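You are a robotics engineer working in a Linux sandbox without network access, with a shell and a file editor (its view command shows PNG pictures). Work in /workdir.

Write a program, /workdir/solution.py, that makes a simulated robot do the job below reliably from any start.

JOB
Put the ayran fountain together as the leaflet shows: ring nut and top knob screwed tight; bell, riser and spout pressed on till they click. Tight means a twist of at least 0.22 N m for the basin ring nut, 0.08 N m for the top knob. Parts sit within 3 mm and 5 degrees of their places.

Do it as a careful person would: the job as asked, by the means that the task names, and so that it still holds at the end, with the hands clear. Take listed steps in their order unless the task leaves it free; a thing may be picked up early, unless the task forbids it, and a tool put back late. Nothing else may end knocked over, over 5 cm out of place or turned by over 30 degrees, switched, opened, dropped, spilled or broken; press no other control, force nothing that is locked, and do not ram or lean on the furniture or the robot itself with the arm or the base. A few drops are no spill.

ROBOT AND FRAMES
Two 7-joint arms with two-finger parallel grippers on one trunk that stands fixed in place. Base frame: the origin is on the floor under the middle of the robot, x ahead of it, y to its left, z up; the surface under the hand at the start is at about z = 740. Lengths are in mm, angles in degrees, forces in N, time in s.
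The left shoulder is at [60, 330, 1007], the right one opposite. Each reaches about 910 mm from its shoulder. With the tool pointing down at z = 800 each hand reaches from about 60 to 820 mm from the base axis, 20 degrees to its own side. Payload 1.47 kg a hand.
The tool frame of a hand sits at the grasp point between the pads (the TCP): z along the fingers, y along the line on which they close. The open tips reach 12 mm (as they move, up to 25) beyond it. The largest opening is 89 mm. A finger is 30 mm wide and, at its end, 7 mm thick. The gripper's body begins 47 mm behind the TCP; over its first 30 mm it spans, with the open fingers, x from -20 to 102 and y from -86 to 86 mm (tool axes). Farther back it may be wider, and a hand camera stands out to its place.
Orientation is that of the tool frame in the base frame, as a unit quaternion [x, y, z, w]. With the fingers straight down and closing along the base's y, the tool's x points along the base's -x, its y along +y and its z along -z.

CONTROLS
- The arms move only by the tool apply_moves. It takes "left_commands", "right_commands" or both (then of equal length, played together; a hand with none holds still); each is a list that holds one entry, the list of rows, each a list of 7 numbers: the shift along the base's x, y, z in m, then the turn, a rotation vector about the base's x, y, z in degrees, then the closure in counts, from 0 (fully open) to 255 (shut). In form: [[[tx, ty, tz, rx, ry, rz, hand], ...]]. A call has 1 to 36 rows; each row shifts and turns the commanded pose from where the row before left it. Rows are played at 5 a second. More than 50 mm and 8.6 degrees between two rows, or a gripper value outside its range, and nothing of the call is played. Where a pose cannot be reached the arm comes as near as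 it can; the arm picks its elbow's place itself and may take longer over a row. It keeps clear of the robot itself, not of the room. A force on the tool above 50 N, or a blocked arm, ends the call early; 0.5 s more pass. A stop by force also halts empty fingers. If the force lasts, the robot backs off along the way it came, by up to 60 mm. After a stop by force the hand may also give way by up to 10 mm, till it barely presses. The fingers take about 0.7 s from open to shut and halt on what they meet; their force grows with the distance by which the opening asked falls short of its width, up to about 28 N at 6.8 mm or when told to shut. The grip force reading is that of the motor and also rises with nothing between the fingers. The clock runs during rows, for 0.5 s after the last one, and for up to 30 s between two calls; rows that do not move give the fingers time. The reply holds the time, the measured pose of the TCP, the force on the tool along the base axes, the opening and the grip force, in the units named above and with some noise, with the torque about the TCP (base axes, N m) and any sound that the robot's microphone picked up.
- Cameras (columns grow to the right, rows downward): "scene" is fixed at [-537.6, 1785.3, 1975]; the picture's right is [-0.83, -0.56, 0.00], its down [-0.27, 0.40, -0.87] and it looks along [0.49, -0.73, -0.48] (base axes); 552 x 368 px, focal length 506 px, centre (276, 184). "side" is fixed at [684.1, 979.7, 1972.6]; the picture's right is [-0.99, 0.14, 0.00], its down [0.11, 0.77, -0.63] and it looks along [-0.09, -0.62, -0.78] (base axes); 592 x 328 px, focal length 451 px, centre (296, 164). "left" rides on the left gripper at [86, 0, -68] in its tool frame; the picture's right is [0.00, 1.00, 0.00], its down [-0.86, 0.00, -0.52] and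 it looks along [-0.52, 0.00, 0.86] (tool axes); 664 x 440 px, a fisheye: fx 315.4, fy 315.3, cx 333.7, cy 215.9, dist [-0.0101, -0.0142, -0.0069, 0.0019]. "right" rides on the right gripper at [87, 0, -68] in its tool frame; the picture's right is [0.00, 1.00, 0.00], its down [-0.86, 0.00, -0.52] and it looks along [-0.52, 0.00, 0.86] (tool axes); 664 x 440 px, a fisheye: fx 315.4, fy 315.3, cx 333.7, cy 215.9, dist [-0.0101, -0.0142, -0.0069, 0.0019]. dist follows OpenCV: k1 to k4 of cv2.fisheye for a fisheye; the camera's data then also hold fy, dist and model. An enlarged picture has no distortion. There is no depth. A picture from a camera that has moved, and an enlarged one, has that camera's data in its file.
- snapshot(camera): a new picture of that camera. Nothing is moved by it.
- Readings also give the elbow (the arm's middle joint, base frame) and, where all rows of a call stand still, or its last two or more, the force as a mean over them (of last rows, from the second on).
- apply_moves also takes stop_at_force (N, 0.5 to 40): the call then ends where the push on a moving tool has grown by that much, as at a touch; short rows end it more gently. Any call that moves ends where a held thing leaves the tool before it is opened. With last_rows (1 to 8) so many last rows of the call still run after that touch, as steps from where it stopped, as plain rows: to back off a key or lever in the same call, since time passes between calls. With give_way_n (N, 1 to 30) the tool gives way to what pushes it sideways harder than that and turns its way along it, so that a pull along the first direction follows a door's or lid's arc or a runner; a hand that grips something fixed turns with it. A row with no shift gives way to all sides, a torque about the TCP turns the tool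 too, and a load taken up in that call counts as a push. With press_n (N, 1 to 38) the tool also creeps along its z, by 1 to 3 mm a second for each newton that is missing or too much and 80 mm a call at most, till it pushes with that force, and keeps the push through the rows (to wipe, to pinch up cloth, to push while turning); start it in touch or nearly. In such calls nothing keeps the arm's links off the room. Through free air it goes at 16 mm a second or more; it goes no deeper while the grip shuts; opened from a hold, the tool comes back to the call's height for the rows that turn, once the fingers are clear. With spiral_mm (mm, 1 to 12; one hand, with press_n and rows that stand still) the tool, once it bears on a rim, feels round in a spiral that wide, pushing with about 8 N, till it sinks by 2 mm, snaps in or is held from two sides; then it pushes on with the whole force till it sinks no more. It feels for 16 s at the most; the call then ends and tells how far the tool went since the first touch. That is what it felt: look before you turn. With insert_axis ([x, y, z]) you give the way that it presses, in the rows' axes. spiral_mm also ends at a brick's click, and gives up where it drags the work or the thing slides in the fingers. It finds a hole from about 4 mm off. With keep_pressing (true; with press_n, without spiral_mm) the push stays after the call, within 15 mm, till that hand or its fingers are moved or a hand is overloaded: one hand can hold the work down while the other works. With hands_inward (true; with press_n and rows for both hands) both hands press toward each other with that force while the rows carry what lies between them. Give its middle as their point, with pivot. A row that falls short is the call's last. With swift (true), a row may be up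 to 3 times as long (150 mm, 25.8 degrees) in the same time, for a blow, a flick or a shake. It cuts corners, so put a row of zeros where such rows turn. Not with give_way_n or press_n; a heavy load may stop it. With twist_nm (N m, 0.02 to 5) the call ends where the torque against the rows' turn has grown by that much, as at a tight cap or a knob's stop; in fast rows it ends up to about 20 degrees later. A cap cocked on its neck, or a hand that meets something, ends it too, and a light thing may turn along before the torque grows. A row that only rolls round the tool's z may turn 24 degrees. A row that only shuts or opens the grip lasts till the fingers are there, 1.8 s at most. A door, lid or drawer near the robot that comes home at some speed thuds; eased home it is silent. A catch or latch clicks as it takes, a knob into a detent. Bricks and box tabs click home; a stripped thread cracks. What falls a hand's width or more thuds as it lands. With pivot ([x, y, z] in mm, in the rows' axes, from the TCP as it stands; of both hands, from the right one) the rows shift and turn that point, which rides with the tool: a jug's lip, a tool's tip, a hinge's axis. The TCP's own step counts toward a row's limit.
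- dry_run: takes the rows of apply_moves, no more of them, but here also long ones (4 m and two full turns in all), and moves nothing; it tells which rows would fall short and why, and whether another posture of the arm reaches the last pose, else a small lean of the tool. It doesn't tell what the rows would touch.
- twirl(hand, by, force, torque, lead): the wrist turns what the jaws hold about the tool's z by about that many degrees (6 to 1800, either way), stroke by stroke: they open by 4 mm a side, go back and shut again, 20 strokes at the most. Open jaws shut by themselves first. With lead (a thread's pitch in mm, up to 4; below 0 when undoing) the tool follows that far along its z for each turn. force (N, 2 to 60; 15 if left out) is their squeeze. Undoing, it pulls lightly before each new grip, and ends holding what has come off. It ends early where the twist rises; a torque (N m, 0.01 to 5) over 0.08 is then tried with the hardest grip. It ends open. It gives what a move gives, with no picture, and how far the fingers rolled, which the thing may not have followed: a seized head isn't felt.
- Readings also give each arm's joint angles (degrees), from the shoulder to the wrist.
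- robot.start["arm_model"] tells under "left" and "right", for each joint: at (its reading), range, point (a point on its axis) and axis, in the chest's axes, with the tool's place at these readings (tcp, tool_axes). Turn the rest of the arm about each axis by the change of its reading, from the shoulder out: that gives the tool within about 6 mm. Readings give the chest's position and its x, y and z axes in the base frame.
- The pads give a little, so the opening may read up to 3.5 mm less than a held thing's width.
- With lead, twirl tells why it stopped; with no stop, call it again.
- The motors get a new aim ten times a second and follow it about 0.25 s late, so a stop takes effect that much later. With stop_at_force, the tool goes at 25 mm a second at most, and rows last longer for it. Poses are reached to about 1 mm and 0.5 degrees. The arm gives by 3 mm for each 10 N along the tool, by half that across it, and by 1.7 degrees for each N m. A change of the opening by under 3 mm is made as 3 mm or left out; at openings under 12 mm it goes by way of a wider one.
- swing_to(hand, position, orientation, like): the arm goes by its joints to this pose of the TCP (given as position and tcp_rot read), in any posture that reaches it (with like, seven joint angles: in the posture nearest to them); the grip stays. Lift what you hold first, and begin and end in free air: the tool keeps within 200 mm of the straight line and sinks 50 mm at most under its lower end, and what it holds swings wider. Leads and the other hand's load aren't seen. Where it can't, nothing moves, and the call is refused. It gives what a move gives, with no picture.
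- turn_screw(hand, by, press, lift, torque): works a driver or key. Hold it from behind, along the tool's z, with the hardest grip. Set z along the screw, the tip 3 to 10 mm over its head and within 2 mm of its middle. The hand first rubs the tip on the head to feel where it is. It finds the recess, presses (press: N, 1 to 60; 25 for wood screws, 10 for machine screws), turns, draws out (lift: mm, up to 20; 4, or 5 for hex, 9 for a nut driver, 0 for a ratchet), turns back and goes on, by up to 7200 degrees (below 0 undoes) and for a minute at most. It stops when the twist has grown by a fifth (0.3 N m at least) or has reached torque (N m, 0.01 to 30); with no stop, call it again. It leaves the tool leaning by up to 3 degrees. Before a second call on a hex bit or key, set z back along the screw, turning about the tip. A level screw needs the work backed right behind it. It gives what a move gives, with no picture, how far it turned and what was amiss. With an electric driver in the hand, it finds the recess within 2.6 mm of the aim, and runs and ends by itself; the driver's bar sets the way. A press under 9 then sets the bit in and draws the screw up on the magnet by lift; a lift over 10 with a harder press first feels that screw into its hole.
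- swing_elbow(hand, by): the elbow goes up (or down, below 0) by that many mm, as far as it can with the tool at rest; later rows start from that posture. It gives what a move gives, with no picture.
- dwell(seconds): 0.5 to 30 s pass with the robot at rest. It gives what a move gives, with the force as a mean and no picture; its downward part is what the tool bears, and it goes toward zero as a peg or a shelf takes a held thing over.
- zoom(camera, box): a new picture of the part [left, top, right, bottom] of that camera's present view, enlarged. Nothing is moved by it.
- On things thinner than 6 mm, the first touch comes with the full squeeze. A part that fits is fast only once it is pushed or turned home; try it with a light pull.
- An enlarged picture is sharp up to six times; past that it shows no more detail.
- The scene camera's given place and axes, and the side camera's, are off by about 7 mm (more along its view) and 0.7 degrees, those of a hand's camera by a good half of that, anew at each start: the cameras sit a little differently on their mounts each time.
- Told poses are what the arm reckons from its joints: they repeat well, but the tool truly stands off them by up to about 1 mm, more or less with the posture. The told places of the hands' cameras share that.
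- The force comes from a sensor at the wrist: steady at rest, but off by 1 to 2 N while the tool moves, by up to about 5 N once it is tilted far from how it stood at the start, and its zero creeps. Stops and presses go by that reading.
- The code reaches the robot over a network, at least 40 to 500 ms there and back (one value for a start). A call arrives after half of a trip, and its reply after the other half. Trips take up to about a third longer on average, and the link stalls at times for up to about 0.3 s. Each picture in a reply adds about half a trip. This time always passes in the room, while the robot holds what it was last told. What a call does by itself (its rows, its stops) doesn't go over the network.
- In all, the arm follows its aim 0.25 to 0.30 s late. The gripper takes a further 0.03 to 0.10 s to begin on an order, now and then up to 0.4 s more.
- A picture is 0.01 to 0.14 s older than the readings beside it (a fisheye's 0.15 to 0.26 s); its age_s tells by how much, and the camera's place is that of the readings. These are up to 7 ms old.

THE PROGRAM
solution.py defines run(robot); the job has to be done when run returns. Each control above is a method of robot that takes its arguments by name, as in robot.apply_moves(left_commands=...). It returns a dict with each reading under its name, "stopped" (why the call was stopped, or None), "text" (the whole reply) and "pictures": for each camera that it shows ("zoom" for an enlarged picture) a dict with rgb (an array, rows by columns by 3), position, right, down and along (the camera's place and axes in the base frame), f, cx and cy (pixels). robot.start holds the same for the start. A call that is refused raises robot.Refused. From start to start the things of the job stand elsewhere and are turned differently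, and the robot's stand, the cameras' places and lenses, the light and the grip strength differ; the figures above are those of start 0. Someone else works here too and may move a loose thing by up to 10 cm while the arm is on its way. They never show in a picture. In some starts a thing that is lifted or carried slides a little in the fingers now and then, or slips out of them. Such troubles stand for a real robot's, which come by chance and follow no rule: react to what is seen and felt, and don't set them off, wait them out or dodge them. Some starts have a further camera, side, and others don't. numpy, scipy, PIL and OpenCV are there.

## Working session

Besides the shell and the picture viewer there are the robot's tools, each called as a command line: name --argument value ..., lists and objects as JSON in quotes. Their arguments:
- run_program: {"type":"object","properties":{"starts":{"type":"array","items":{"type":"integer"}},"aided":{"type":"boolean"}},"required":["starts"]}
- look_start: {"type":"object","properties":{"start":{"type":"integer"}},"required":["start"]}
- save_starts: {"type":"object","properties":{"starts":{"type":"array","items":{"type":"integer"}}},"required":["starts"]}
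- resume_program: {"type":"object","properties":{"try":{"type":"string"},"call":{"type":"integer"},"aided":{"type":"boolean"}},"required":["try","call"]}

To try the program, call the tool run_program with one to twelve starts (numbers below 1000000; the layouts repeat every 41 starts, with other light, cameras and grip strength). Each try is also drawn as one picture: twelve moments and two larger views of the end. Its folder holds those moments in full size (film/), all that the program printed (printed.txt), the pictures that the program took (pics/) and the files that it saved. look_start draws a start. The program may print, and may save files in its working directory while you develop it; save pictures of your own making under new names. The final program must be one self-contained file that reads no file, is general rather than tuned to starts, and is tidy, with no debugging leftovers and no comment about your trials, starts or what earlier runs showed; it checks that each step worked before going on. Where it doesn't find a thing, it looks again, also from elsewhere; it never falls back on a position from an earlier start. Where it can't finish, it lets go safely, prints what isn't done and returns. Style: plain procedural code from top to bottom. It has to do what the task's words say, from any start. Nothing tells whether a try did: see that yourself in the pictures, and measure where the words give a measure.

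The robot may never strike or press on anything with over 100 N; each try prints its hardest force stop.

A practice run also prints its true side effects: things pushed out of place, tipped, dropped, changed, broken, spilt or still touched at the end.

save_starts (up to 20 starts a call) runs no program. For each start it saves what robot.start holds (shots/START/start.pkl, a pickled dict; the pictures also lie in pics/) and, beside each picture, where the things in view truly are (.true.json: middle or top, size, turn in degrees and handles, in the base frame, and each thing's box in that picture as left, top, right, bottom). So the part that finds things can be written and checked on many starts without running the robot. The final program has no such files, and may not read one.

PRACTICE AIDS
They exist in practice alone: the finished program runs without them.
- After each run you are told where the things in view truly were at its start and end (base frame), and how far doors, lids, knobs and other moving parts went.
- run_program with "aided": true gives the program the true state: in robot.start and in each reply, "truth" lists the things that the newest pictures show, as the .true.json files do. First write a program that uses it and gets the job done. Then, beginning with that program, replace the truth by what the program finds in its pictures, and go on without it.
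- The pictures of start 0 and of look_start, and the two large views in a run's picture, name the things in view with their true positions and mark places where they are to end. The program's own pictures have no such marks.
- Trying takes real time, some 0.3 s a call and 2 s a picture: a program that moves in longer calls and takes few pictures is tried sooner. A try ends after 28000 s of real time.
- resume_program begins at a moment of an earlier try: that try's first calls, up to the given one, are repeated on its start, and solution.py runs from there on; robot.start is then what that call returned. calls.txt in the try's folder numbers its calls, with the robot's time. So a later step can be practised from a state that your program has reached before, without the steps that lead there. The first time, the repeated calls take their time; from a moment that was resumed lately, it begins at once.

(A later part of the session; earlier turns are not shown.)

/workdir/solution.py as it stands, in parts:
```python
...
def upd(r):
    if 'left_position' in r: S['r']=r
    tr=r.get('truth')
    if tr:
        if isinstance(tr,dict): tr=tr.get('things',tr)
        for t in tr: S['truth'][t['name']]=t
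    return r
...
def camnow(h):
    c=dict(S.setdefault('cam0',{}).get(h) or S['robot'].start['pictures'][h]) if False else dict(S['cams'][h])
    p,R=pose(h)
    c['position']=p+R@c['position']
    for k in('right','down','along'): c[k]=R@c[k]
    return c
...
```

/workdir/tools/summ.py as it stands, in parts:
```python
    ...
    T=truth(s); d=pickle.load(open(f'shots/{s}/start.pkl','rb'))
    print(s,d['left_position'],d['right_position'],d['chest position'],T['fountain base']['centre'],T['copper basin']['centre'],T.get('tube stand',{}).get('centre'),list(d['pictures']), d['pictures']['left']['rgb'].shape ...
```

View /tmp/m1.png

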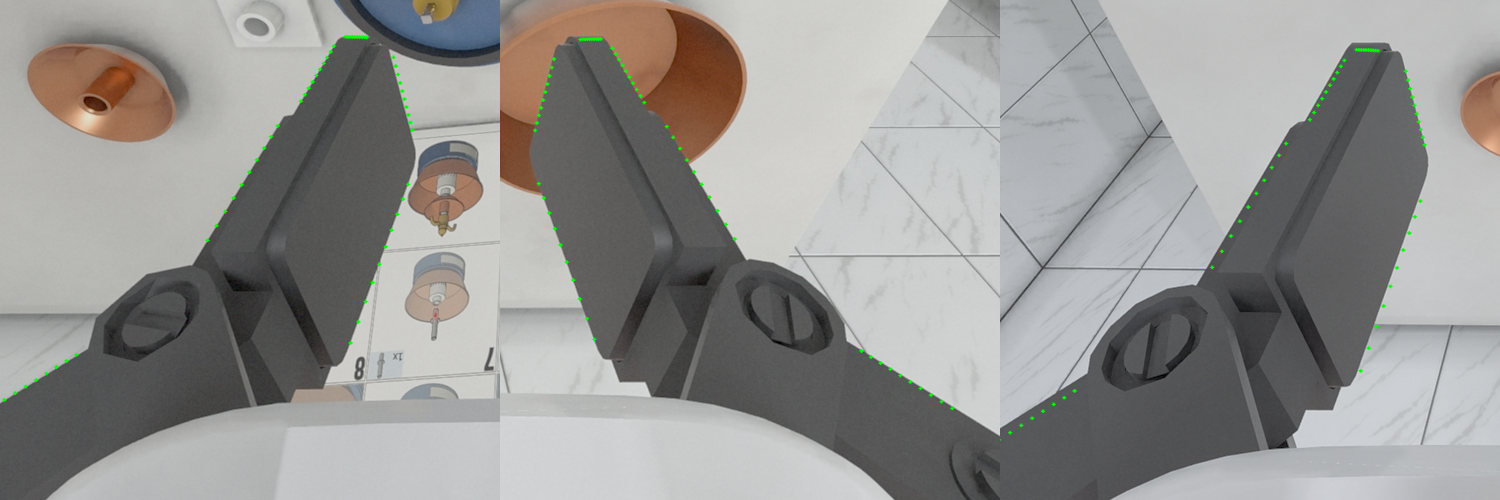

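```bash
cd /workdir; cat > src/10_const.py <<'E'
"""Put the ayran fountain together as its leaflet shows.

The parts are found and measured by fitting their outlines to the pictures of the
hand cameras.  The left hand builds; the right hand fetches what the left cannot
reach and turns the parts that lie on their sides.  Lengths are in mm, angles in
degrees, forces in N, and a pose is a 4 x 4 matrix in the robot's base frame.
"""
from itertools import product
from types import SimpleNamespace

import cv2
import numpy as np
from scipy.spatial.transform import Rotation

TABLE = 740.0
X, Y, Z = np.eye(3)
BUILDER, HELPER = "left", "right"

# ---------------------------------------------------------------- the things
# A thing's z axis is the fountain's axis and its origin the middle of its underside.
# "profile" is its half section as (radius, height); "rods" are (from, to, radius),
# repeated "fold" times round the axis; a rod without thickness is a plain edge.
THINGS = {
    "base": dict(
        profile=[(0, 0), (85, 0), (85, 48), (83, 50), (74, 50), (74, 59), (66, 59), (66, 50),
                 (14, 50), (14, 78.4), (12.2, 82.4), (0, 82.4)],
        rods=[((2.8, -2.5, 96), (2.8, 2.5, 96), 0), ((3, -2.5, 82.5), (3, 2.5, 82.5), 0),
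              ((2.8, 2.8, 83), (2.8, 2.8, 95), 0)],
        fold=4, colour="blue"),
    "gasket": dict(
        profile=[(14.6, 0), (26, 0), (26, 9), (15.8, 9), (14.6, 7.8)],
        colour="red"),
    "basin": dict(
        profile=[(15, 0), (82, 0), (104.5, 60.4), (101.5, 60.4), (80.3, 3.5), (15, 3.5)],
        colour="copper"),
    "ring nut": dict(
        profile=[(14.5, 0), (20.9, 0), (20.9, 15.7), (15.5, 15.7), (14.5, 14.7)],
        colour="black"),
    "impeller": dict(
        profile=[(0, 0), (8.5, 0), (8.5, 17), (7.5, 18), (0, 18)],
        rods=[((3.4, -3.4, 18.1), (3.4, 3.4, 18.1), 0), ((19, -1.5, 8.7), (19, 1.5, 8.7), 0),
              ((9, 1.5, 8.7), (19, 1.5, 8.7), 0), ((9, -1.5, 8.7), (19, -1.5, 8.7), 0)],
        fold=4, colour="green"),
    "bell": dict(
        profile=[(22, 0), (26.5, 0), (26.5, 45), (13, 45), (13, 61), (10, 61), (8.6, 59.6),
                 (8.6, 45), (0, 45), (0, 42), (22, 42)],
        colour="grey"),
    "riser": dict(
        profile=[(6.8, 0), (8.2, 0), (8.2, 32), (14.5, 32), (14.5, 36), (8.2, 36), (8.2, 92), (6.8, 92)],
        colour="grey", lying=(96.5, 18.2)),
    "dish": dict(
        profile=[(8.9, 0), (35.7, 0), (55.5, 21.5), (53, 21.5), (34.5, 2.5), (12.5, 2.5), (12.5, 31.6),
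                 (10.1, 31.6), (8.9, 30.4)],
        colour="copper"),
    "spout": dict(
        profile=[(10, 0), (14, 0), (14, 26), (2.5, 26), (2.5, 36), (0, 36), (0, 18), (8.7, 18), (8.7, 1.3)],
        rods=[((0, 14, 21), (0, 26, 28), 3.8), ((0, 26, 28), (0, 38, 24), 3.8), ((0, 38, 24), (0, 41, 10), 3.8)],
        fold=2, colour="brass", lying=(90, 14)),
    "knob": dict(
        profile=[(4, 0), (11, 0), (11, 12), (10.5, 12.2), (10.5, 16), (7, 21), (3, 24), (2, 28), (0, 28),
                 (0, 10), (3, 10), (3, 1)],
        colour="brass", lying=(90, 11.3)),
    "stand": dict(
        profile=[(0, 3), (14, 3), (14, 21), (10.2, 21), (9.2, 20), (9.2, 4), (0, 4)],
        rods=[((35, -35, 3), (35, 0, 3), 0), ((35, 0, 3), (35, 35, 3), 0)],
        fold=4, colour="grey"),
}

# Straight stretches of the open fingers' outline as the hand's own camera sees it (tool frame).
FINGER_EDGES = [((9.2, 44.6, 11.38), (-9.5, 44.6, 11.38)), ((-15.2, 44.6, 4.9), (-15.2, 44.6, -23.7)),
                ((13, 51.5, 12.2), (13, 48, 12.2)), ((15, 51.8, 7.7), (15, 51.8, -4.7)),
                ((8, 58, -2.4), (8, 58, -22.5)), ((7, 65.78, -34.8), (7, 71.81, -40.99))]
OPEN = 88.8

job = SimpleNamespace()


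class Trouble(Exception):
    """A step did not go as planned."""


E
cat > src/20_geom.py <<'E'
# ------------------------------------------------------------------ geometry
def unit(v):
    return v / np.linalg.norm(v, axis=-1, keepdims=True)


def dot(a, b):
    return (a * b).sum(-1, keepdims=True)


def pose(position=(0, 0, 0), axes=np.eye(3)):
    result = np.eye(4)
    result[:3, :3], result[:3, 3] = axes, position
    return result


def turn(axis, degrees):
    return pose(axes=Rotation.from_rotvec(np.multiply(axis, degrees), degrees=True).as_matrix())


def aimed(position, z, x):
    """The pose with this z axis and its x axis as near to x as can be."""
    z = unit(np.asarray(z, float))
    x = unit(x - z * (x @ z))
    return pose(position, np.c_[x, np.cross(z, x), z])


def inverse(frame):
    return pose(-frame[:3, 3] @ frame[:3, :3], frame[:3, :3].T)


def carry(frame, points):
    """Points given in a frame (or in each of a stack of frames), in the frame's parent."""
    return np.asarray(points) @ np.swapaxes(frame[..., :3, :3], -1, -2) + (
        frame[:3, 3] if frame.ndim == 2 else frame[:, None, :3, 3])


def shifted(frame, shift):
    return pose(shift) @ frame


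def turn_between(a, b):
    """The rotation vector that takes pose a's axes to pose b's."""
    return Rotation.from_matrix(b[:3, :3] @ a[:3, :3].T).as_rotvec(degrees=True)


def angle(a, b):
    return np.degrees(np.arccos(np.clip(dot(a, b)[..., 0], -1, 1)))


def heading(v):
    return np.degrees(np.arctan2(v[1], v[0]))


def height(name):
    return max(z for _, z in THINGS[name]["profile"])


def middle(name, frame):
    return carry(frame, Z * height(name) / 2)


def rods_of(name):
    fold = THINGS[name].get("fold", 1)
    return [(carry(turn(Z, 360 * k / fold), a), carry(turn(Z, 360 * k / fold), b), radius)
            for k in range(fold) for a, b, radius in THINGS[name].get("rods", [])]


def resting(name, spot, yaw, lying):
    """The pose of a thing that stands or lies on the table with its middle over the spot."""
    tilt, rise = THINGS[name]["lying"] if lying else (0, 0)
    frame = turn(Z, yaw) @ turn(Y, tilt)
    return shifted(frame, [*(spot[:2] - middle(name, frame)[:2]), TABLE + rise])


def lies(frame):
    return abs(frame[2, 2]) < 0.5


E
cat > src/40_vision.py <<'E'
# ----------------------------------------------------------- outline fitting
def solid_of(profiles):
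    """The half section of stacked profiles as a bitmap of 8 cells a millimetre, a little shrunk."""
    corners = [np.round(np.array(profile, float) * 8).astype(np.int32) for profile in profiles]
    width, top = np.vstack(corners).max(0) + 3
    bitmap = np.zeros((top + 1, width), np.uint8)
    for polygon in corners:
        cv2.fillPoly(bitmap, [polygon + (0, 1)], 1)
    return cv2.erode(bitmap, np.ones((3, 3), np.uint8))[1:]


def model_of(name):
    if name not in job.models:
        profile = THINGS[name]["profile"]
        job.models[name] = dict(profiles=[profile], rods=rods_of(name), solid=solid_of([profile]),
                                pivot=Z * height(name) / 2)
    return job.models[name]


def behind_solid(solid, points, eye):
    """Which points a body of revolution hides from the eye, all in the body's frame."""
    size = np.hypot(solid.shape[0], 2 * solid.shape[1]) / 8
    along = np.cumsum(np.linspace(0.35, max(0.35, size / 70), 140))
    samples = points[:, None] + unit(eye - points)[:, None] * along[:, None]
    row = np.round(samples[..., 2] * 8).astype(int)
    column = np.round(np.hypot(samples[..., 0], samples[..., 1]) * 8).astype(int)
    return solid[np.clip(row, -1, solid.shape[0] - 1), np.minimum(column, solid.shape[1] - 1)].any(1)


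def behind_box(low, high, points, eye):
    """Which points a box hides from the eye, all in the box's frame."""
    span = eye - points + 1e-9
    ends = np.stack([(low - points) / span, (high - points) / span])
    enter, leave = ends.min(0).max(1), ends.max(0).min(1)
    return (enter < leave) & (leave > 0) & (enter < 1)


def hidden(view, points):
    """Which points (base frame) the hands and what else stands in the view hide."""
    result = np.zeros(len(points), bool)
    for tool, boxes in view["hands"]:
        local, eye = carry(inverse(tool), points), carry(inverse(tool), view["eye"])
        for low, high in boxes:
            result |= behind_box(low, high, local, eye)
    for name, frame in view["screens"]:
        back = inverse(frame)
        result |= behind_solid(model_of(name)["solid"], carry(back, points), carry(back, view["eye"]))
    return result


def outline(view, model, frame):
    """Points on the model's visible edges, and the edges' directions there (base frame)."""
    eye = carry(inverse(frame), view["eye"])
    points, tangents = [], []

    def add_line(a, b):
        count = int(np.clip(np.linalg.norm(b - a) / 2, 4, 16))
        points.append(a + np.linspace(0.1, 0.9, count)[:, None] * (b - a))
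        tangents.append(np.tile(unit(b - a), (count, 1)))

    for profile in model["profiles"]:
        for k, (r, z) in enumerate(profile):
            (r0, z0), (r1, z1) = profile[k - 1], profile[(k + 1) % len(profile)]
            if r > 0 and angle(unit(np.array([r - r0, z - z0])), unit(np.array([r1 - r, z1 - z]))) > 17:
                a = np.linspace(0, 2 * np.pi, int(np.clip(3 * r, 12, 60)), endpoint=False)
                points.append(np.c_[r * np.cos(a), r * np.sin(a), z + 0 * a])
                tangents.append(np.c_[-np.sin(a), np.cos(a), 0 * a])
            if r > 0 and r1 > 0 and z1 - z > 2:
                grazing = (r + (r1 - r) / (z1 - z) * (eye[2] - z)) / np.hypot(eye[0], eye[1])
                for side in (-1, 1) if abs(grazing) < 1 else ():
                    b = np.arctan2(eye[1], eye[0]) + side * np.arccos(grazing)
                    out = np.array([np.cos(b), np.sin(b), 0])
                    add_line(r * out + z * Z, r1 * out + z1 * Z)
    for a, b, radius in model["rods"]:
        for side in (-1, 1) if radius else (0,):
            aside = side * radius * unit(np.cross(b - a, eye - a))
            add_line(a + aside, b + aside)
    points, tangents = np.vstack(points), np.vstack(tangents)
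    if model["solid"] is not None:
        seen = ~behind_solid(model["solid"], points, eye)
        points, tangents = points[seen], tangents[seen]
    points, tangents = carry(frame, points), tangents @ frame[:3, :3].T
    seen = ~hidden(view, points)
    return points[seen], tangents[seen]


def project(view, points):
    local = (points - view["eye"]) @ view["axes"]
    return view["centre"] + view["f"] * local[..., :2] / np.maximum(local[..., 2:], 1e-3)


def normals(view, points, tangents):
    along = unit(project(view, points + 0.1 * tangents) - project(view, points) + 1e-9)
    return np.c_[-along[:, 1], along[:, 0]]


def in_picture(view, pixels):
    return ((pixels > 4) & (pixels < np.array(view["rgb"].shape[1::-1]) - 5)).all(-1)


def edge_field(view, blur):
    """Per pixel, how clearly an edge runs there (0 to 1) times the phasor of twice its direction."""
    blur = round(max(1.0, blur), 1)
    if blur not in view["fields"]:
        image = cv2.GaussianBlur(view["rgb"].astype(np.float32), (0, 0), blur)
        gx, gy = (cv2.Sobel(image, cv2.CV_32F, *order, scale=blur / 8) for order in ((1, 0), (0, 1)))
        field = (gx * gx - gy * gy).sum(2) + 2j * (gx * gy).sum(2)
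        field /= np.abs(field) + 4 + 3 * np.median(np.abs(field))
        field[[0, -1]] = field[:, [0, -1]] = 0
        view["fields"][blur] = field.astype(np.complex64)
    return view["fields"][blur]


def match(view, points, tangents, shifts, blur):
    """For each shift of the outline, how well the picture's edges run along it (up to 1)."""
    field = edge_field(view, blur)
    normal = normals(view, points, tangents)
    phasor = ((normal[:, 0] - 1j * normal[:, 1]) ** 2).astype(np.complex64)
    local = ((points - view["eye"]) @ view["axes"]).astype(np.float32)
    local = local + (shifts @ view["axes"]).astype(np.float32)[:, None]
    scale = view["f"] / np.maximum(local[..., 2], 1)
    column, row = (np.clip(local[..., k] * scale + view["centre"][k] + 0.5, 0, field.shape[1 - k] - 1).astype(int)
                   for k in (0, 1))
    return (field[row, column] @ phasor).real / len(points)


def grid(first, second, reach, cell):
    """Shifts along two directions, out to the reach."""
    ticks = np.arange(-round(reach / cell), round(reach / cell) + 1) * cell
    a, b = (v.ravel() for v in np.meshgrid(ticks, ticks))
    return (np.outer(a, first) + np.outer(b, second))[np.hypot(a, b) <= reach + cell / 2]


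def scale_at(view, point):
    """Pixels a millimetre."""
    return view["f"] / max((point - view["eye"]) @ view["axes"][:, 2], 1)


def search(view, model, guesses, shifts, cell):
    """Each guess at its best shift, as (score, pose), the best first."""
    blur = 0.6 * cell * scale_at(view, carry(guesses[0], model["pivot"]))
    results = []
    for guess in guesses:
        points, tangents = outline(view, model, guess)
        if len(points) > 20:
            some = slice(None, None, len(points) // 130 + 1)
            scores = match(view, points[some], tangents[some], shifts, blur)
            results.append((scores.max(), shifted(guess, shifts[scores.argmax()])))
    return sorted(results, key=lambda result: -result[0])


def nearest_edges(view, pixels, normal, reach):
    """How far along each normal the most telling edge lies, in pixels, and how strong it is."""
    steps = np.arange(-reach - 1, reach + 1.01, 0.5)
    line = (pixels[:, None] + normal[:, None] * steps[:, None]).astype(np.float32)
    colours = cv2.remap(view["smooth"], line[..., 0], line[..., 1], cv2.INTER_LINEAR,
                        borderMode=cv2.BORDER_REPLICATE)
    slope, steps = np.linalg.norm(colours[:, 4:] - colours[:, :-4], axis=2) / 2, steps[3:-3]
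    before, here, after = slope[:, :-2], slope[:, 1:-1], slope[:, 2:]
    peaks = here * (here >= before) * (here >= after)
    k = np.arange(len(pixels)), (peaks / (peaks + 10) * np.exp(-0.5 * (steps / (0.6 * reach)) ** 2)).argmax(1)
    fine = 0.5 * (before[k] - after[k]) / np.minimum(before[k] - 2 * here[k] + after[k], -1e-6)
    return steps[k[1]] + 0.5 * np.clip(fine, -0.5, 0.5), peaks[k]


def refine(view, model, frame, axes, spread, slack):
    """Pull the model onto the picture's edges; returns (score, pose).

    spread is how far the pose may well be off along (mm) and about (degrees) the three
    axes, and slack how far from the model (mm) an edge is looked for at first.
    """
    spread = np.r_[spread[:3], np.radians(spread[3:])] + 1e-6
    scale = scale_at(view, carry(frame, model["pivot"]))
    moved = np.zeros(6)
    for reach in np.geomspace(max(3.0, slack * scale), 3.0, 7):
        points, tangents = outline(view, model, frame)
        seen = in_picture(view, project(view, points))
        if seen.sum() < 20:
            return 0.0, frame
        points, tangents, pivot = points[seen], tangents[seen], carry(frame, model["pivot"])
        pixels, normal = project(view, points), normals(view, points, tangents)
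        offset, strength = nearest_edges(view, pixels, normal, reach)
        weight = 0.5 * strength / (strength + 5) / (1 + (offset / (0.4 * reach)) ** 2) ** 2
        motions = [*axes.T, *(np.cross(axis, points - pivot) for axis in axes.T)]
        slopes = np.hstack([dot(project(view, points + 1e-3 * m) - pixels, normal) * 1e3 for m in motions])
        step = np.linalg.solve(slopes.T @ (slopes * weight[:, None]) + np.diag(spread ** -2),
                               slopes.T @ (weight * offset) - moved / spread ** 2)
        moved += step
        frame = pose(pivot + axes @ step[:3]) @ turn(axes @ step[3:], np.degrees(1)) @ pose(-pivot) @ frame
    points, tangents = outline(view, model, frame)
    seen = in_picture(view, project(view, points))
    if seen.sum() < 20:
        return 0.0, frame
    score = match(view, points[seen], tangents[seen], np.zeros((1, 3)), 0.15 * scale)[0]
    return score * min(1.0, 2 * seen.mean()), frame


def locate(view, model, guesses, axes, reach, spread, cell=1.0, shifts=None):
    """Search round the guesses in the plane of the first two axes, then refine; returns (score, pose)."""
    first, second = axes.T[:2]
    coarse = search(view, model, guesses, grid(first, second, reach, cell) if shifts is None else shifts, cell)
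    fits = [refine(view, model, fine, axes, spread, cell)
            for _, found in coarse[:3]
            for _, fine in search(view, model, [found], grid(first, second, 4 * cell, cell / 2), cell / 2)]
    return max(fits, key=lambda fit: fit[0], default=(0.0, guesses[0]))


E
cat > src/30_motion.py <<'E'
# ------------------------------------------------------------------ the arms
def call(control, **arguments):
    reply = getattr(job.robot, control)(**arguments)
    if "left_position" in reply:
        job.reading = reply
    return reply


def tool(hand):
    return pose(job.reading[hand + "_position"], Rotation.from_quat(job.reading[hand + "_tcp_rot"]).as_matrix())


def width(hand):
    return job.reading[hand + "_gripper_width"]


def tip(opening):
    """How far the finger tips reach beyond the TCP."""
    return np.sqrt(50 ** 2 - (opening / 2 - 11) ** 2) - 25


def hand_boxes(opening):
    """The hand as boxes (low corner, high corner) in its tool frame."""
    inner, end = opening / 2, tip(opening)
    knuckle = 53 + 0.37 * opening
    finger = [((-15, inner, end - 42), (15, inner + 7.5, end)), ((-8, inner, end - 45), (8, inner + 14, end - 11)),
              ((-14, inner, end - 62), (14, inner + 22, end - 39)), ((-8, inner, end - 95), (8, knuckle, end - 56))]
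    mirrored = [((a[0], -b[1], a[2]), (b[0], -a[1], b[2])) for a, b in finger]
    body = [((-24, -51, -90), (24, 51, -47)), ((-38, -51, -185), (38, 51, -90)),
            ((-56, -20, -120), (-30, 20, -83)), ((72, -14, -100), (106, 14, -66))]
    return [(np.array(low, float), np.array(high, float)) for low, high in finger + mirrored + body]


def posture(hand, positions, along):
    """The elbow-up arm that has its TCP at these positions and its tool along these directions.

    Returns the wrist, its distance from the shoulder, its bend, and the direction across
    the tool from which the last joint counts its roll.
    """
    flange = positions - 247 * along - job.shoulder[hand]
    forearm = unit(flange * (1, 1, 0))
    for _ in range(4):
        outward = unit(forearm - along * dot(forearm, along))
        wrist = flange - 76 * outward
        stretch = np.linalg.norm(wrist, axis=-1, keepdims=True)
        dip = np.arccos(np.clip((stretch ** 2 + 351.2 ** 2 - 297.7 ** 2) / (2 * stretch * 351.2), -1, 1)) + 0.222
        line = wrist / stretch
        forearm = line * np.cos(dip) - unit(Z - line * line[..., 2:]) * np.sin(dip)
    return wrist + job.shoulder[hand], stretch[..., 0], angle(forearm, along), outward


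def roll_of(hand, frames):
    outward = posture(hand, frames[..., :3, 3], frames[..., :3, 2])[3]
    return np.degrees(np.arctan2(dot(outward, frames[..., :3, 1]), dot(outward, frames[..., :3, 0])))[..., 0]


def rolled(hand, position, along, roll):
    """The tool pose with the last joint at about this roll; at 0 the camera is on the far side."""
    return aimed(position, along, posture(hand, position, along)[3]) @ turn(Z, -roll)


def glide(hand, start, goal, first_roll):
    """Poses along a straight line, turning the way that the last joint allows."""
    last_roll = roll_of(hand, goal)
    span = max(np.linalg.norm(goal[:3, 3] - start[:3, 3]) / 28,
               (abs(last_roll - first_roll) + angle(start[:3, 2], goal[:3, 2])) / 5)
    parts = np.linspace(0, 1, int(span) + 3)[1:]
    parts = 0.5 * parts + 0.25 * (1 - np.cos(np.pi * parts))
    blends = [start + t * (goal - start) for t in parts]
    return [rolled(hand, blend[:3, 3], unit(blend[:3, 2]), first_roll + t * (last_roll - first_roll))
            for t, blend in zip(parts, blends)]


def present_roll(hand):
    joint = job.reading[hand + "_joint angles"][6] * (1 if hand == "left" else -1)
    roll = roll_of(hand, tool(hand))
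    return roll + 360 * round((joint - roll) / 360)


def rows_through(hand, frames, longest=40):
    rows = []
    for a, b in zip([tool(hand), *frames], frames):
        shift, rotation = b[:3, 3] - a[:3, 3], turn_between(a, b)
        count = int(max(np.linalg.norm(shift) / longest, np.linalg.norm(rotation) / 8.4)) + 1
        rows += [[*(shift / 1000 / count), *(rotation / count)]] * count
    return rows


def play(hand, rows, rest=0, **options):
    """Play rows of shift and turn, then rest for some rows; returns the last reply."""
    rows = [[*map(float, row), job.closure[hand]] for row in rows + [[0] * 6] * rest]
    for first in range(0, len(rows), 36):
        reply = call("apply_moves", **{hand + "_commands": [rows[first:first + 36]]}, **options)
        if reply["stopped"]:
            break
    return reply


def line(hand, goal, step=20, rest=1, **options):
    return play(hand, rows_through(hand, [goal], step), rest, **options)


def set_opening(hand, opening):
    job.closure[hand] = int(np.clip(round((OPEN - opening) / 0.349), 0, 255))
    play(hand, [], 1)
    return width(hand)


E
cat > src/50_camera.py <<'E'
# ---------------------------------------------------------- the hand cameras
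def told_camera(picture):
    axes = np.c_[picture["right"], picture["down"], picture["along"]]
    return pose(picture["position"], Rotation.from_matrix(axes).as_matrix())


def picture_of(hand, points, screens=()):
    """An enlarged picture that covers the points (base frame), ready for fitting."""
    lens = job.lens[hand]
    local = carry(inverse(tool(hand) @ job.camera[hand]), points)
    off_axis = np.hypot(local[:, :1], local[:, 1:2]) + 1e-9
    pixels = (lens["cx"], lens["cy"]) + lens["f"] * np.arctan2(off_axis, local[:, 2:]) * local[:, :2] / off_axis
    size = lens["rgb"].shape[1::-1]
    low = np.clip(pixels.min(0), 0, np.subtract(size, 40))
    high = np.clip(pixels.max(0), low + 40, size)
    picture = call("zoom", camera=hand, box=[int(v) for v in (*low, *high)])["pictures"]["zoom"]
    hand_pose = told_camera(picture) @ inverse(job.told_mount[hand])
    camera = hand_pose @ job.camera[hand]
    rgb = np.ascontiguousarray(picture["rgb"], np.uint8)
    hands = [(hand_pose if h == hand else tool(h), hand_boxes(width(h))[:-1 if h == hand else None])
             for h in (BUILDER, HELPER)]
    return dict(rgb=rgb, smooth=cv2.GaussianBlur(rgb.astype(np.float32), (0, 0), 1.2), fields={},
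                eye=camera[:3, 3], axes=camera[:3, :3], f=picture["f"], tool=hand_pose, hands=hands,
                centre=np.array([picture["cx"], picture["cy"]]) - 0.5, screens=list(screens))


def ball(centre, radius):
    return centre + radius * unit(np.array([v for v in product((-1., 0., 1.), repeat=3) if any(v)]))


def calibrate(hand):
    """Measure how the camera sits on the hand, from the outline of the open fingers."""
    edges = [(np.multiply(a, (1, side, 1)), np.multiply(b, (1, side, 1)), 0)
             for a, b in FINGER_EDGES for side in (-1, 1)]
    fingers = dict(profiles=[], rods=edges, solid=None, pivot=job.told_mount[hand][:3, 3])
    job.camera[hand] = job.told_mount[hand]
    view = picture_of(hand, carry(tool(hand), [(20, y, z) for y, z in ((-75, -30), (75, -30), (0, 15), (0, -55))]))
    view["hands"] = []
    fingers["pivot"] = np.zeros(3)
    guesses = [shifted(view["tool"], depth * view["axes"][:, 2]) for depth in np.arange(-20, 20.1, 1.25)]
    score, seen = locate(view, fingers, guesses, view["axes"], 9, (3, 3, 3, 0.7, 0.7, 0.7), 0.7)
    job.camera[hand] = inverse(seen) @ view["tool"] @ job.told_mount[hand]
    return score


def begin(robot):
    job.robot, job.reading = robot, robot.start
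    job.models, job.lens, job.told_mount, job.camera, job.shoulder = {}, {}, {}, {}, {}
    job.closure = {BUILDER: 0, HELPER: 0}
    for hand in (BUILDER, HELPER):
        job.shoulder[hand] = np.add(robot.start["chest position"], robot.start["arm_model"][hand]["point"][0])
        job.lens[hand] = robot.start["pictures"][hand]
        job.camera[hand] = job.told_mount[hand] = inverse(tool(hand)) @ told_camera(job.lens[hand])


E
cat > tools/b.sh <<'E'
#!/bin/bash
# build solution.py from the modules, with stdin appended if asked
cd /workdir; cat src/[1-9]*.py > solution.py
if [ "$1" = "+" ]; then cat >> solution.py; fi
python3 -c "import ast;ast.parse(open('/workdir/solution.py').read())"
E
chmod +x tools/b.sh; tools/b.sh + <<'E'
import pickle
def run(robot):
    begin(robot); V=[]; TR={}
    global picture_of
    po=picture_of
    def picture_of(*a,**k):
        v=po(*a,**k); V.append(v); return v
    for hand in (BUILDER,HELPER):
        s=calibrate(hand); d=inverse(job.told_mount[hand])@job.camera[hand]
        print(hand,round(s,2),d[:3,3].round(2),(np.radians(turn_between(np.eye(4),d))*200).round(2))
    for hand,other,sg in ((HELPER,BUILDER,-1),(BUILDER,HELPER,1)):
        g=rolled(other,np.array([300,-sg*420,1100.]),-Z,0); play(other,rows_through(other,glide(other,tool(other),g,present_roll(other))))
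        for y in (440,220,0) if sg<0 else (440,220,30):
            cam=aimed([570,sg*y,1160],-Z*np.cos(.26)+sg*Y*np.sin(.26),X*-sg)
            g=cam@inverse(job.camera[hand])
            play(hand,rows_through(hand,glide(hand,tool(hand),g,present_roll(hand))),2)
            if np.linalg.norm(tool(hand)[:3,3]-g[:3,3])>3: print('short',hand,y,tool(hand)[:3,3]-g[:3,3],roll_of(hand,g))
            picture_of(hand,np.array([[x,sg*y+dy,TABLE] for x in (270,950) for dy in (-190,190)]))
    for t in robot.snapshot(camera='scene').get('truth',[]):
        if t['name']=='leaflet': print({k:t[k] for k in('centre','size','yaw','tilt','foot_top_z')})
    pickle.dump(dict(V=[{k:x for k,x in v.items() if k not in('smooth','fields')} for v in V],camera=job.camera,told=job.told_mount),open('views.pkl','wb'))
E
```

```text
(no output)
```

run_program --starts '[17,8]' --aided true

```text
start 17: the program ran to its end; ended at 35 s after 17 calls; force stops 0; side effects: none; picture: runs/011_start17/film.png
truly, at the start (base frame, mm): fountain base middle [586.0, 87.0, 788.0], turned 4.0 degrees; basin gasket middle [370.0, 210.0, 744.0], turned 40.0 degrees; copper basin middle [705.0, 463.0, 770.0], turned 84.0 degrees; pump impeller middle [672.0, 218.0, 749.0], turned 66.0 degrees; foam dish middle [726.0, -220.0, 756.0], turned -28.0 degrees; basin ring nut middle [376.0, 350.0, 748.0], turned 160.0 degrees; pump bell middle [553.0, -66.0, 770.0], turned -89.0 degrees; riser tube middle [559.0, -167.0, 753.0], turned -62.0 degrees; twin spout middle [447.0, -119.0, 754.0], turned -63.0 degrees; top knob middle [428.0, 121.0, 751.0], turned -144.0 degrees; tube stand middle [655.0, -75.0, 751.0], turned -90.0 degrees
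truly, at the end (base frame, mm): fountain base middle [586.0, 87.0, 788.0], turned 4.0 degrees; basin gasket middle [370.0, 210.0, 744.0], turned 40.0 degrees; copper basin middle [705.0, 463.0, 770.0], turned 84.0 degrees; pump impeller middle [672.0, 218.0, 749.0], turned 66.0 degrees; foam dish middle [726.0, -220.0, 756.0], turned -28.0 degrees; basin ring nut middle [376.0, 350.0, 748.0], turned 160.0 degrees; pump bell middle [553.0, -66.0, 770.0], turned -89.0 degrees; riser tube middle [559.0, -167.0, 753.0], turned -62.0 degrees; twin spout middle [447.0, -119.0, 754.0], turned -63.0 degrees; top knob middle [428.0, 121.0, 751.0], turned -144.0 degrees; tube stand middle [655.0, -75.0, 751.0], turned -90.0 degrees; leaflet middle [872.0, 110.0, 873.0], turned -83.0 degrees
left 0.95 [  1.03  -0.5  -12.1 ] [0.83 0.08 0.73]
right 0.9 [-1.83  0.02 -5.3 ] [-0.11 -1.11 -1.18]
{'centre': [872.0, 110.0, 873.0], 'size': [420.0, 193.0, 265.0], 'yaw': -83.0, 'tilt': 0, 'foot_top_z': [740.0, 1005.0]}

start 8: the program ran to its end; ended at 37 s after 18 calls; force stops 0; side effects: none; picture: runs/011_start8/film.png
truly, at the start (base frame, mm): fountain base middle [364.0, -18.0, 788.0], turned 91.0 degrees; basin gasket middle [531.0, -2.0, 744.0], turned 31.0 degrees; copper basin middle [646.0, 324.0, 770.0], turned -101.0 degrees; pump impeller middle [472.0, 292.0, 749.0], turned -177.0 degrees; foam dish middle [763.0, -284.0, 756.0], turned -92.0 degrees; basin ring nut middle [757.0, 104.0, 748.0], turned 87.0 degrees; pump bell middle [755.0, -53.0, 770.0], turned 95.0 degrees; riser tube middle [648.0, 0.0, 753.0], turned -62.0 degrees; twin spout middle [621.0, -367.0, 754.0], turned 148.0 degrees; top knob middle [589.0, -237.0, 751.0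], turned 61.0 degrees; tube stand middle [655.0, -125.0, 751.0], turned -90.0 degrees
truly, at the end (base frame, mm): fountain base middle [364.0, -18.0, 788.0], turned 91.0 degrees; basin gasket middle [531.0, -2.0, 744.0], turned 31.0 degrees; copper basin middle [646.0, 324.0, 770.0], turned -101.0 degrees; pump impeller middle [472.0, 292.0, 749.0], turned -177.0 degrees; foam dish middle [763.0, -284.0, 756.0], turned -92.0 degrees; basin ring nut middle [757.0, 104.0, 748.0], turned 87.0 degrees; pump bell middle [755.0, -53.0, 770.0], turned 95.0 degrees; riser tube middle [648.0, 0.0, 753.0], turned -62.0 degrees; twin spout middle [621.0, -367.0, 754.0], turned 148.0 degrees; top knob middle [589.0, -237.0, 751.0], turned 61.0 degrees; tube stand middle [655.0, -125.0, 751.0], turned -90.0 degrees
left 0.94 [1.03 1.37 4.55] [0.07 0.43 0.69]
right 0.96 [1.87 1.97 4.86] [-0.02 -0.55 -0.79]
```

```bash
cd /workdir && ls && cat src/10_const.py src/20_geom.py
```

```text
pics
runs
shots
solution.py
src
start0
tools
"""Put the ayran fountain together as its leaflet shows.

The parts are found and measured by fitting their outlines to the pictures of the
hand cameras.  The left hand builds; the right hand fetches what the left cannot
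reach and turns the parts that lie on their sides.  Lengths are in mm, angles in
degrees, forces in N, and a pose is a 4 x 4 matrix in the robot's base frame.
"""
from itertools import product
from types import SimpleNamespace

import cv2
import numpy as np
from scipy.spatial.transform import Rotation

TABLE = 740.0
X, Y, Z = np.eye(3)
BUILDER, HELPER = "left", "right"

# ---------------------------------------------------------------- the things
# A thing's z axis is the fountain's axis and its origin the middle of its underside.
# "profile" is its half section as (radius, height); "rods" are (from, to, radius),
# repeated "fold" times round the axis; a rod without thickness is a plain edge.
THINGS = {
    "base": dict(
        profile=[(0, 0), (85, 0), (85, 48), (83, 50), (74, 50), (74, 59), (66, 59), (66, 50),
                 (14, 50), (14, 78.4), (12.2, 82.4), (0, 82.4)],
        rods=[((2.8, -2.5, 96), (2.8, 2.5, 96), 0), ((3, -2.5, 82.5), (3, 2.5, 82.5), 0),
              ((2.8, 2.8, 83), (2.8, 2.8, 95), 0)],
        fold=4, colour="blue"),
    "gasket": dict(
        profile=[(14.6, 0), (26, 0), (26, 9), (15.8, 9), (14.6, 7.8)],
        colour="red"),
    "basin": dict(
        profile=[(15, 0), (82, 0), (104.5, 60.4), (101.5, 60.4), (80.3, 3.5), (15, 3.5)],
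        colour="copper"),
    "ring nut": dict(
        profile=[(14.5, 0), (20.9, 0), (20.9, 15.7), (15.5, 15.7), (14.5, 14.7)],
        colour="black"),
    "impeller": dict(
        profile=[(0, 0), (8.5, 0), (8.5, 17), (7.5, 18), (0, 18)],
        rods=[((3.4, -3.4, 18.1), (3.4, 3.4, 18.1), 0), ((19, -1.5, 8.7), (19, 1.5, 8.7), 0),
              ((9, 1.5, 8.7), (19, 1.5, 8.7), 0), ((9, -1.5, 8.7), (19, -1.5, 8.7), 0)],
        fold=4, colour="green"),
    "bell": dict(
        profile=[(22, 0), (26.5, 0), (26.5, 45), (13, 45), (13, 61), (10, 61), (8.6, 59.6),
                 (8.6, 45), (0, 45), (0, 42), (22, 42)],
        colour="grey"),
    "riser": dict(
        profile=[(6.8, 0), (8.2, 0), (8.2, 32), (14.5, 32), (14.5, 36), (8.2, 36), (8.2, 92), (6.8, 92)],
        colour="grey", lying=(96.5, 18.2)),
    "dish": dict(
        profile=[(8.9, 0), (35.7, 0), (55.5, 21.5), (53, 21.5), (34.5, 2.5), (12.5, 2.5), (12.5, 31.6),
                 (10.1, 31.6), (8.9, 30.4)],
        colour="copper"),
    "spout": dict(
        profile=[(10, 0), (14, 0), (14, 26), (2.5, 26), (2.5, 36), (0, 36), (0, 18), (8.7, 18), (8.7, 1.3)],
        rods=[((0, 14, 21), (0, 26, 28), 3.8), ((0, 26, 28), (0, 38, 24), 3.8), ((0, 38, 24), (0, 41, 10), 3.8)],
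        fold=2, colour="brass", lying=(90, 14)),
    "knob": dict(
        profile=[(4, 0), (11, 0), (11, 12), (10.5, 12.2), (10.5, 16), (7, 21), (3, 24), (2, 28), (0, 28),
                 (0, 10), (3, 10), (3, 1)],
        colour="brass", lying=(90, 11.3)),
    "stand": dict(
        profile=[(0, 3), (14, 3), (14, 21), (10.2, 21), (9.2, 20), (9.2, 4), (0, 4)],
        rods=[((35, -35, 3), (35, 0, 3), 0), ((35, 0, 3), (35, 35, 3), 0)],
        fold=4, colour="grey"),
}

# Straight stretches of the open fingers' outline as the hand's own camera sees it (tool frame).
FINGER_EDGES = [((9.2, 44.6, 11.38), (-9.5, 44.6, 11.38)), ((-15.2, 44.6, 4.9), (-15.2, 44.6, -23.7)),
                ((13, 51.5, 12.2), (13, 48, 12.2)), ((15, 51.8, 7.7), (15, 51.8, -4.7)),
                ((8, 58, -2.4), (8, 58, -22.5)), ((7, 65.78, -34.8), (7, 71.81, -40.99))]
OPEN = 88.8

job = SimpleNamespace()


class Trouble(Exception):
    """A step did not go as planned."""


# ------------------------------------------------------------------ geometry
def unit(v):
    return v / np.linalg.norm(v, axis=-1, keepdims=True)


def dot(a, b):
    return (a * b).sum(-1, keepdims=True)


def pose(position=(0, 0, 0), axes=np.eye(3)):
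    result = np.eye(4)
    result[:3, :3], result[:3, 3] = axes, position
    return result


def turn(axis, degrees):
    return pose(axes=Rotation.from_rotvec(np.multiply(axis, degrees), degrees=True).as_matrix())


def aimed(position, z, x):
    """The pose with this z axis and its x axis as near to x as can be."""
    z = unit(np.asarray(z, float))
    x = unit(x - z * (x @ z))
    return pose(position, np.c_[x, np.cross(z, x), z])


def inverse(frame):
    return pose(-frame[:3, 3] @ frame[:3, :3], frame[:3, :3].T)


def carry(frame, points):
    """Points given in a frame (or in each of a stack of frames), in the frame's parent."""
    return np.asarray(points) @ np.swapaxes(frame[..., :3, :3], -1, -2) + (
        frame[:3, 3] if frame.ndim == 2 else frame[:, None, :3, 3])


def shifted(frame, shift):
    return pose(shift) @ frame


def turn_between(a, b):
    """The rotation vector that takes pose a's axes to pose b's."""
    return Rotation.from_matrix(b[:3, :3] @ a[:3, :3].T).as_rotvec(degrees=True)


def angle(a, b):
    return np.degrees(np.arccos(np.clip(dot(a, b)[..., 0], -1, 1)))


def heading(v):
    return np.degrees(np.arctan2(v[1], v[0]))


def height(name):
    return max(z for _, z in THINGS[name]["profile"])


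def middle(name, frame):
    return carry(frame, Z * height(name) / 2)


def rods_of(name):
    fold = THINGS[name].get("fold", 1)
    return [(carry(turn(Z, 360 * k / fold), a), carry(turn(Z, 360 * k / fold), b), radius)
            for k in range(fold) for a, b, radius in THINGS[name].get("rods", [])]


def resting(name, spot, yaw, lying):
    """The pose of a thing that stands or lies on the table with its middle over the spot."""
    tilt, rise = THINGS[name]["lying"] if lying else (0, 0)
    frame = turn(Z, yaw) @ turn(Y, tilt)
    return shifted(frame, [*(spot[:2] - middle(name, frame)[:2]), TABLE + rise])


def lies(frame):
    return abs(frame[2, 2]) < 0.5
```

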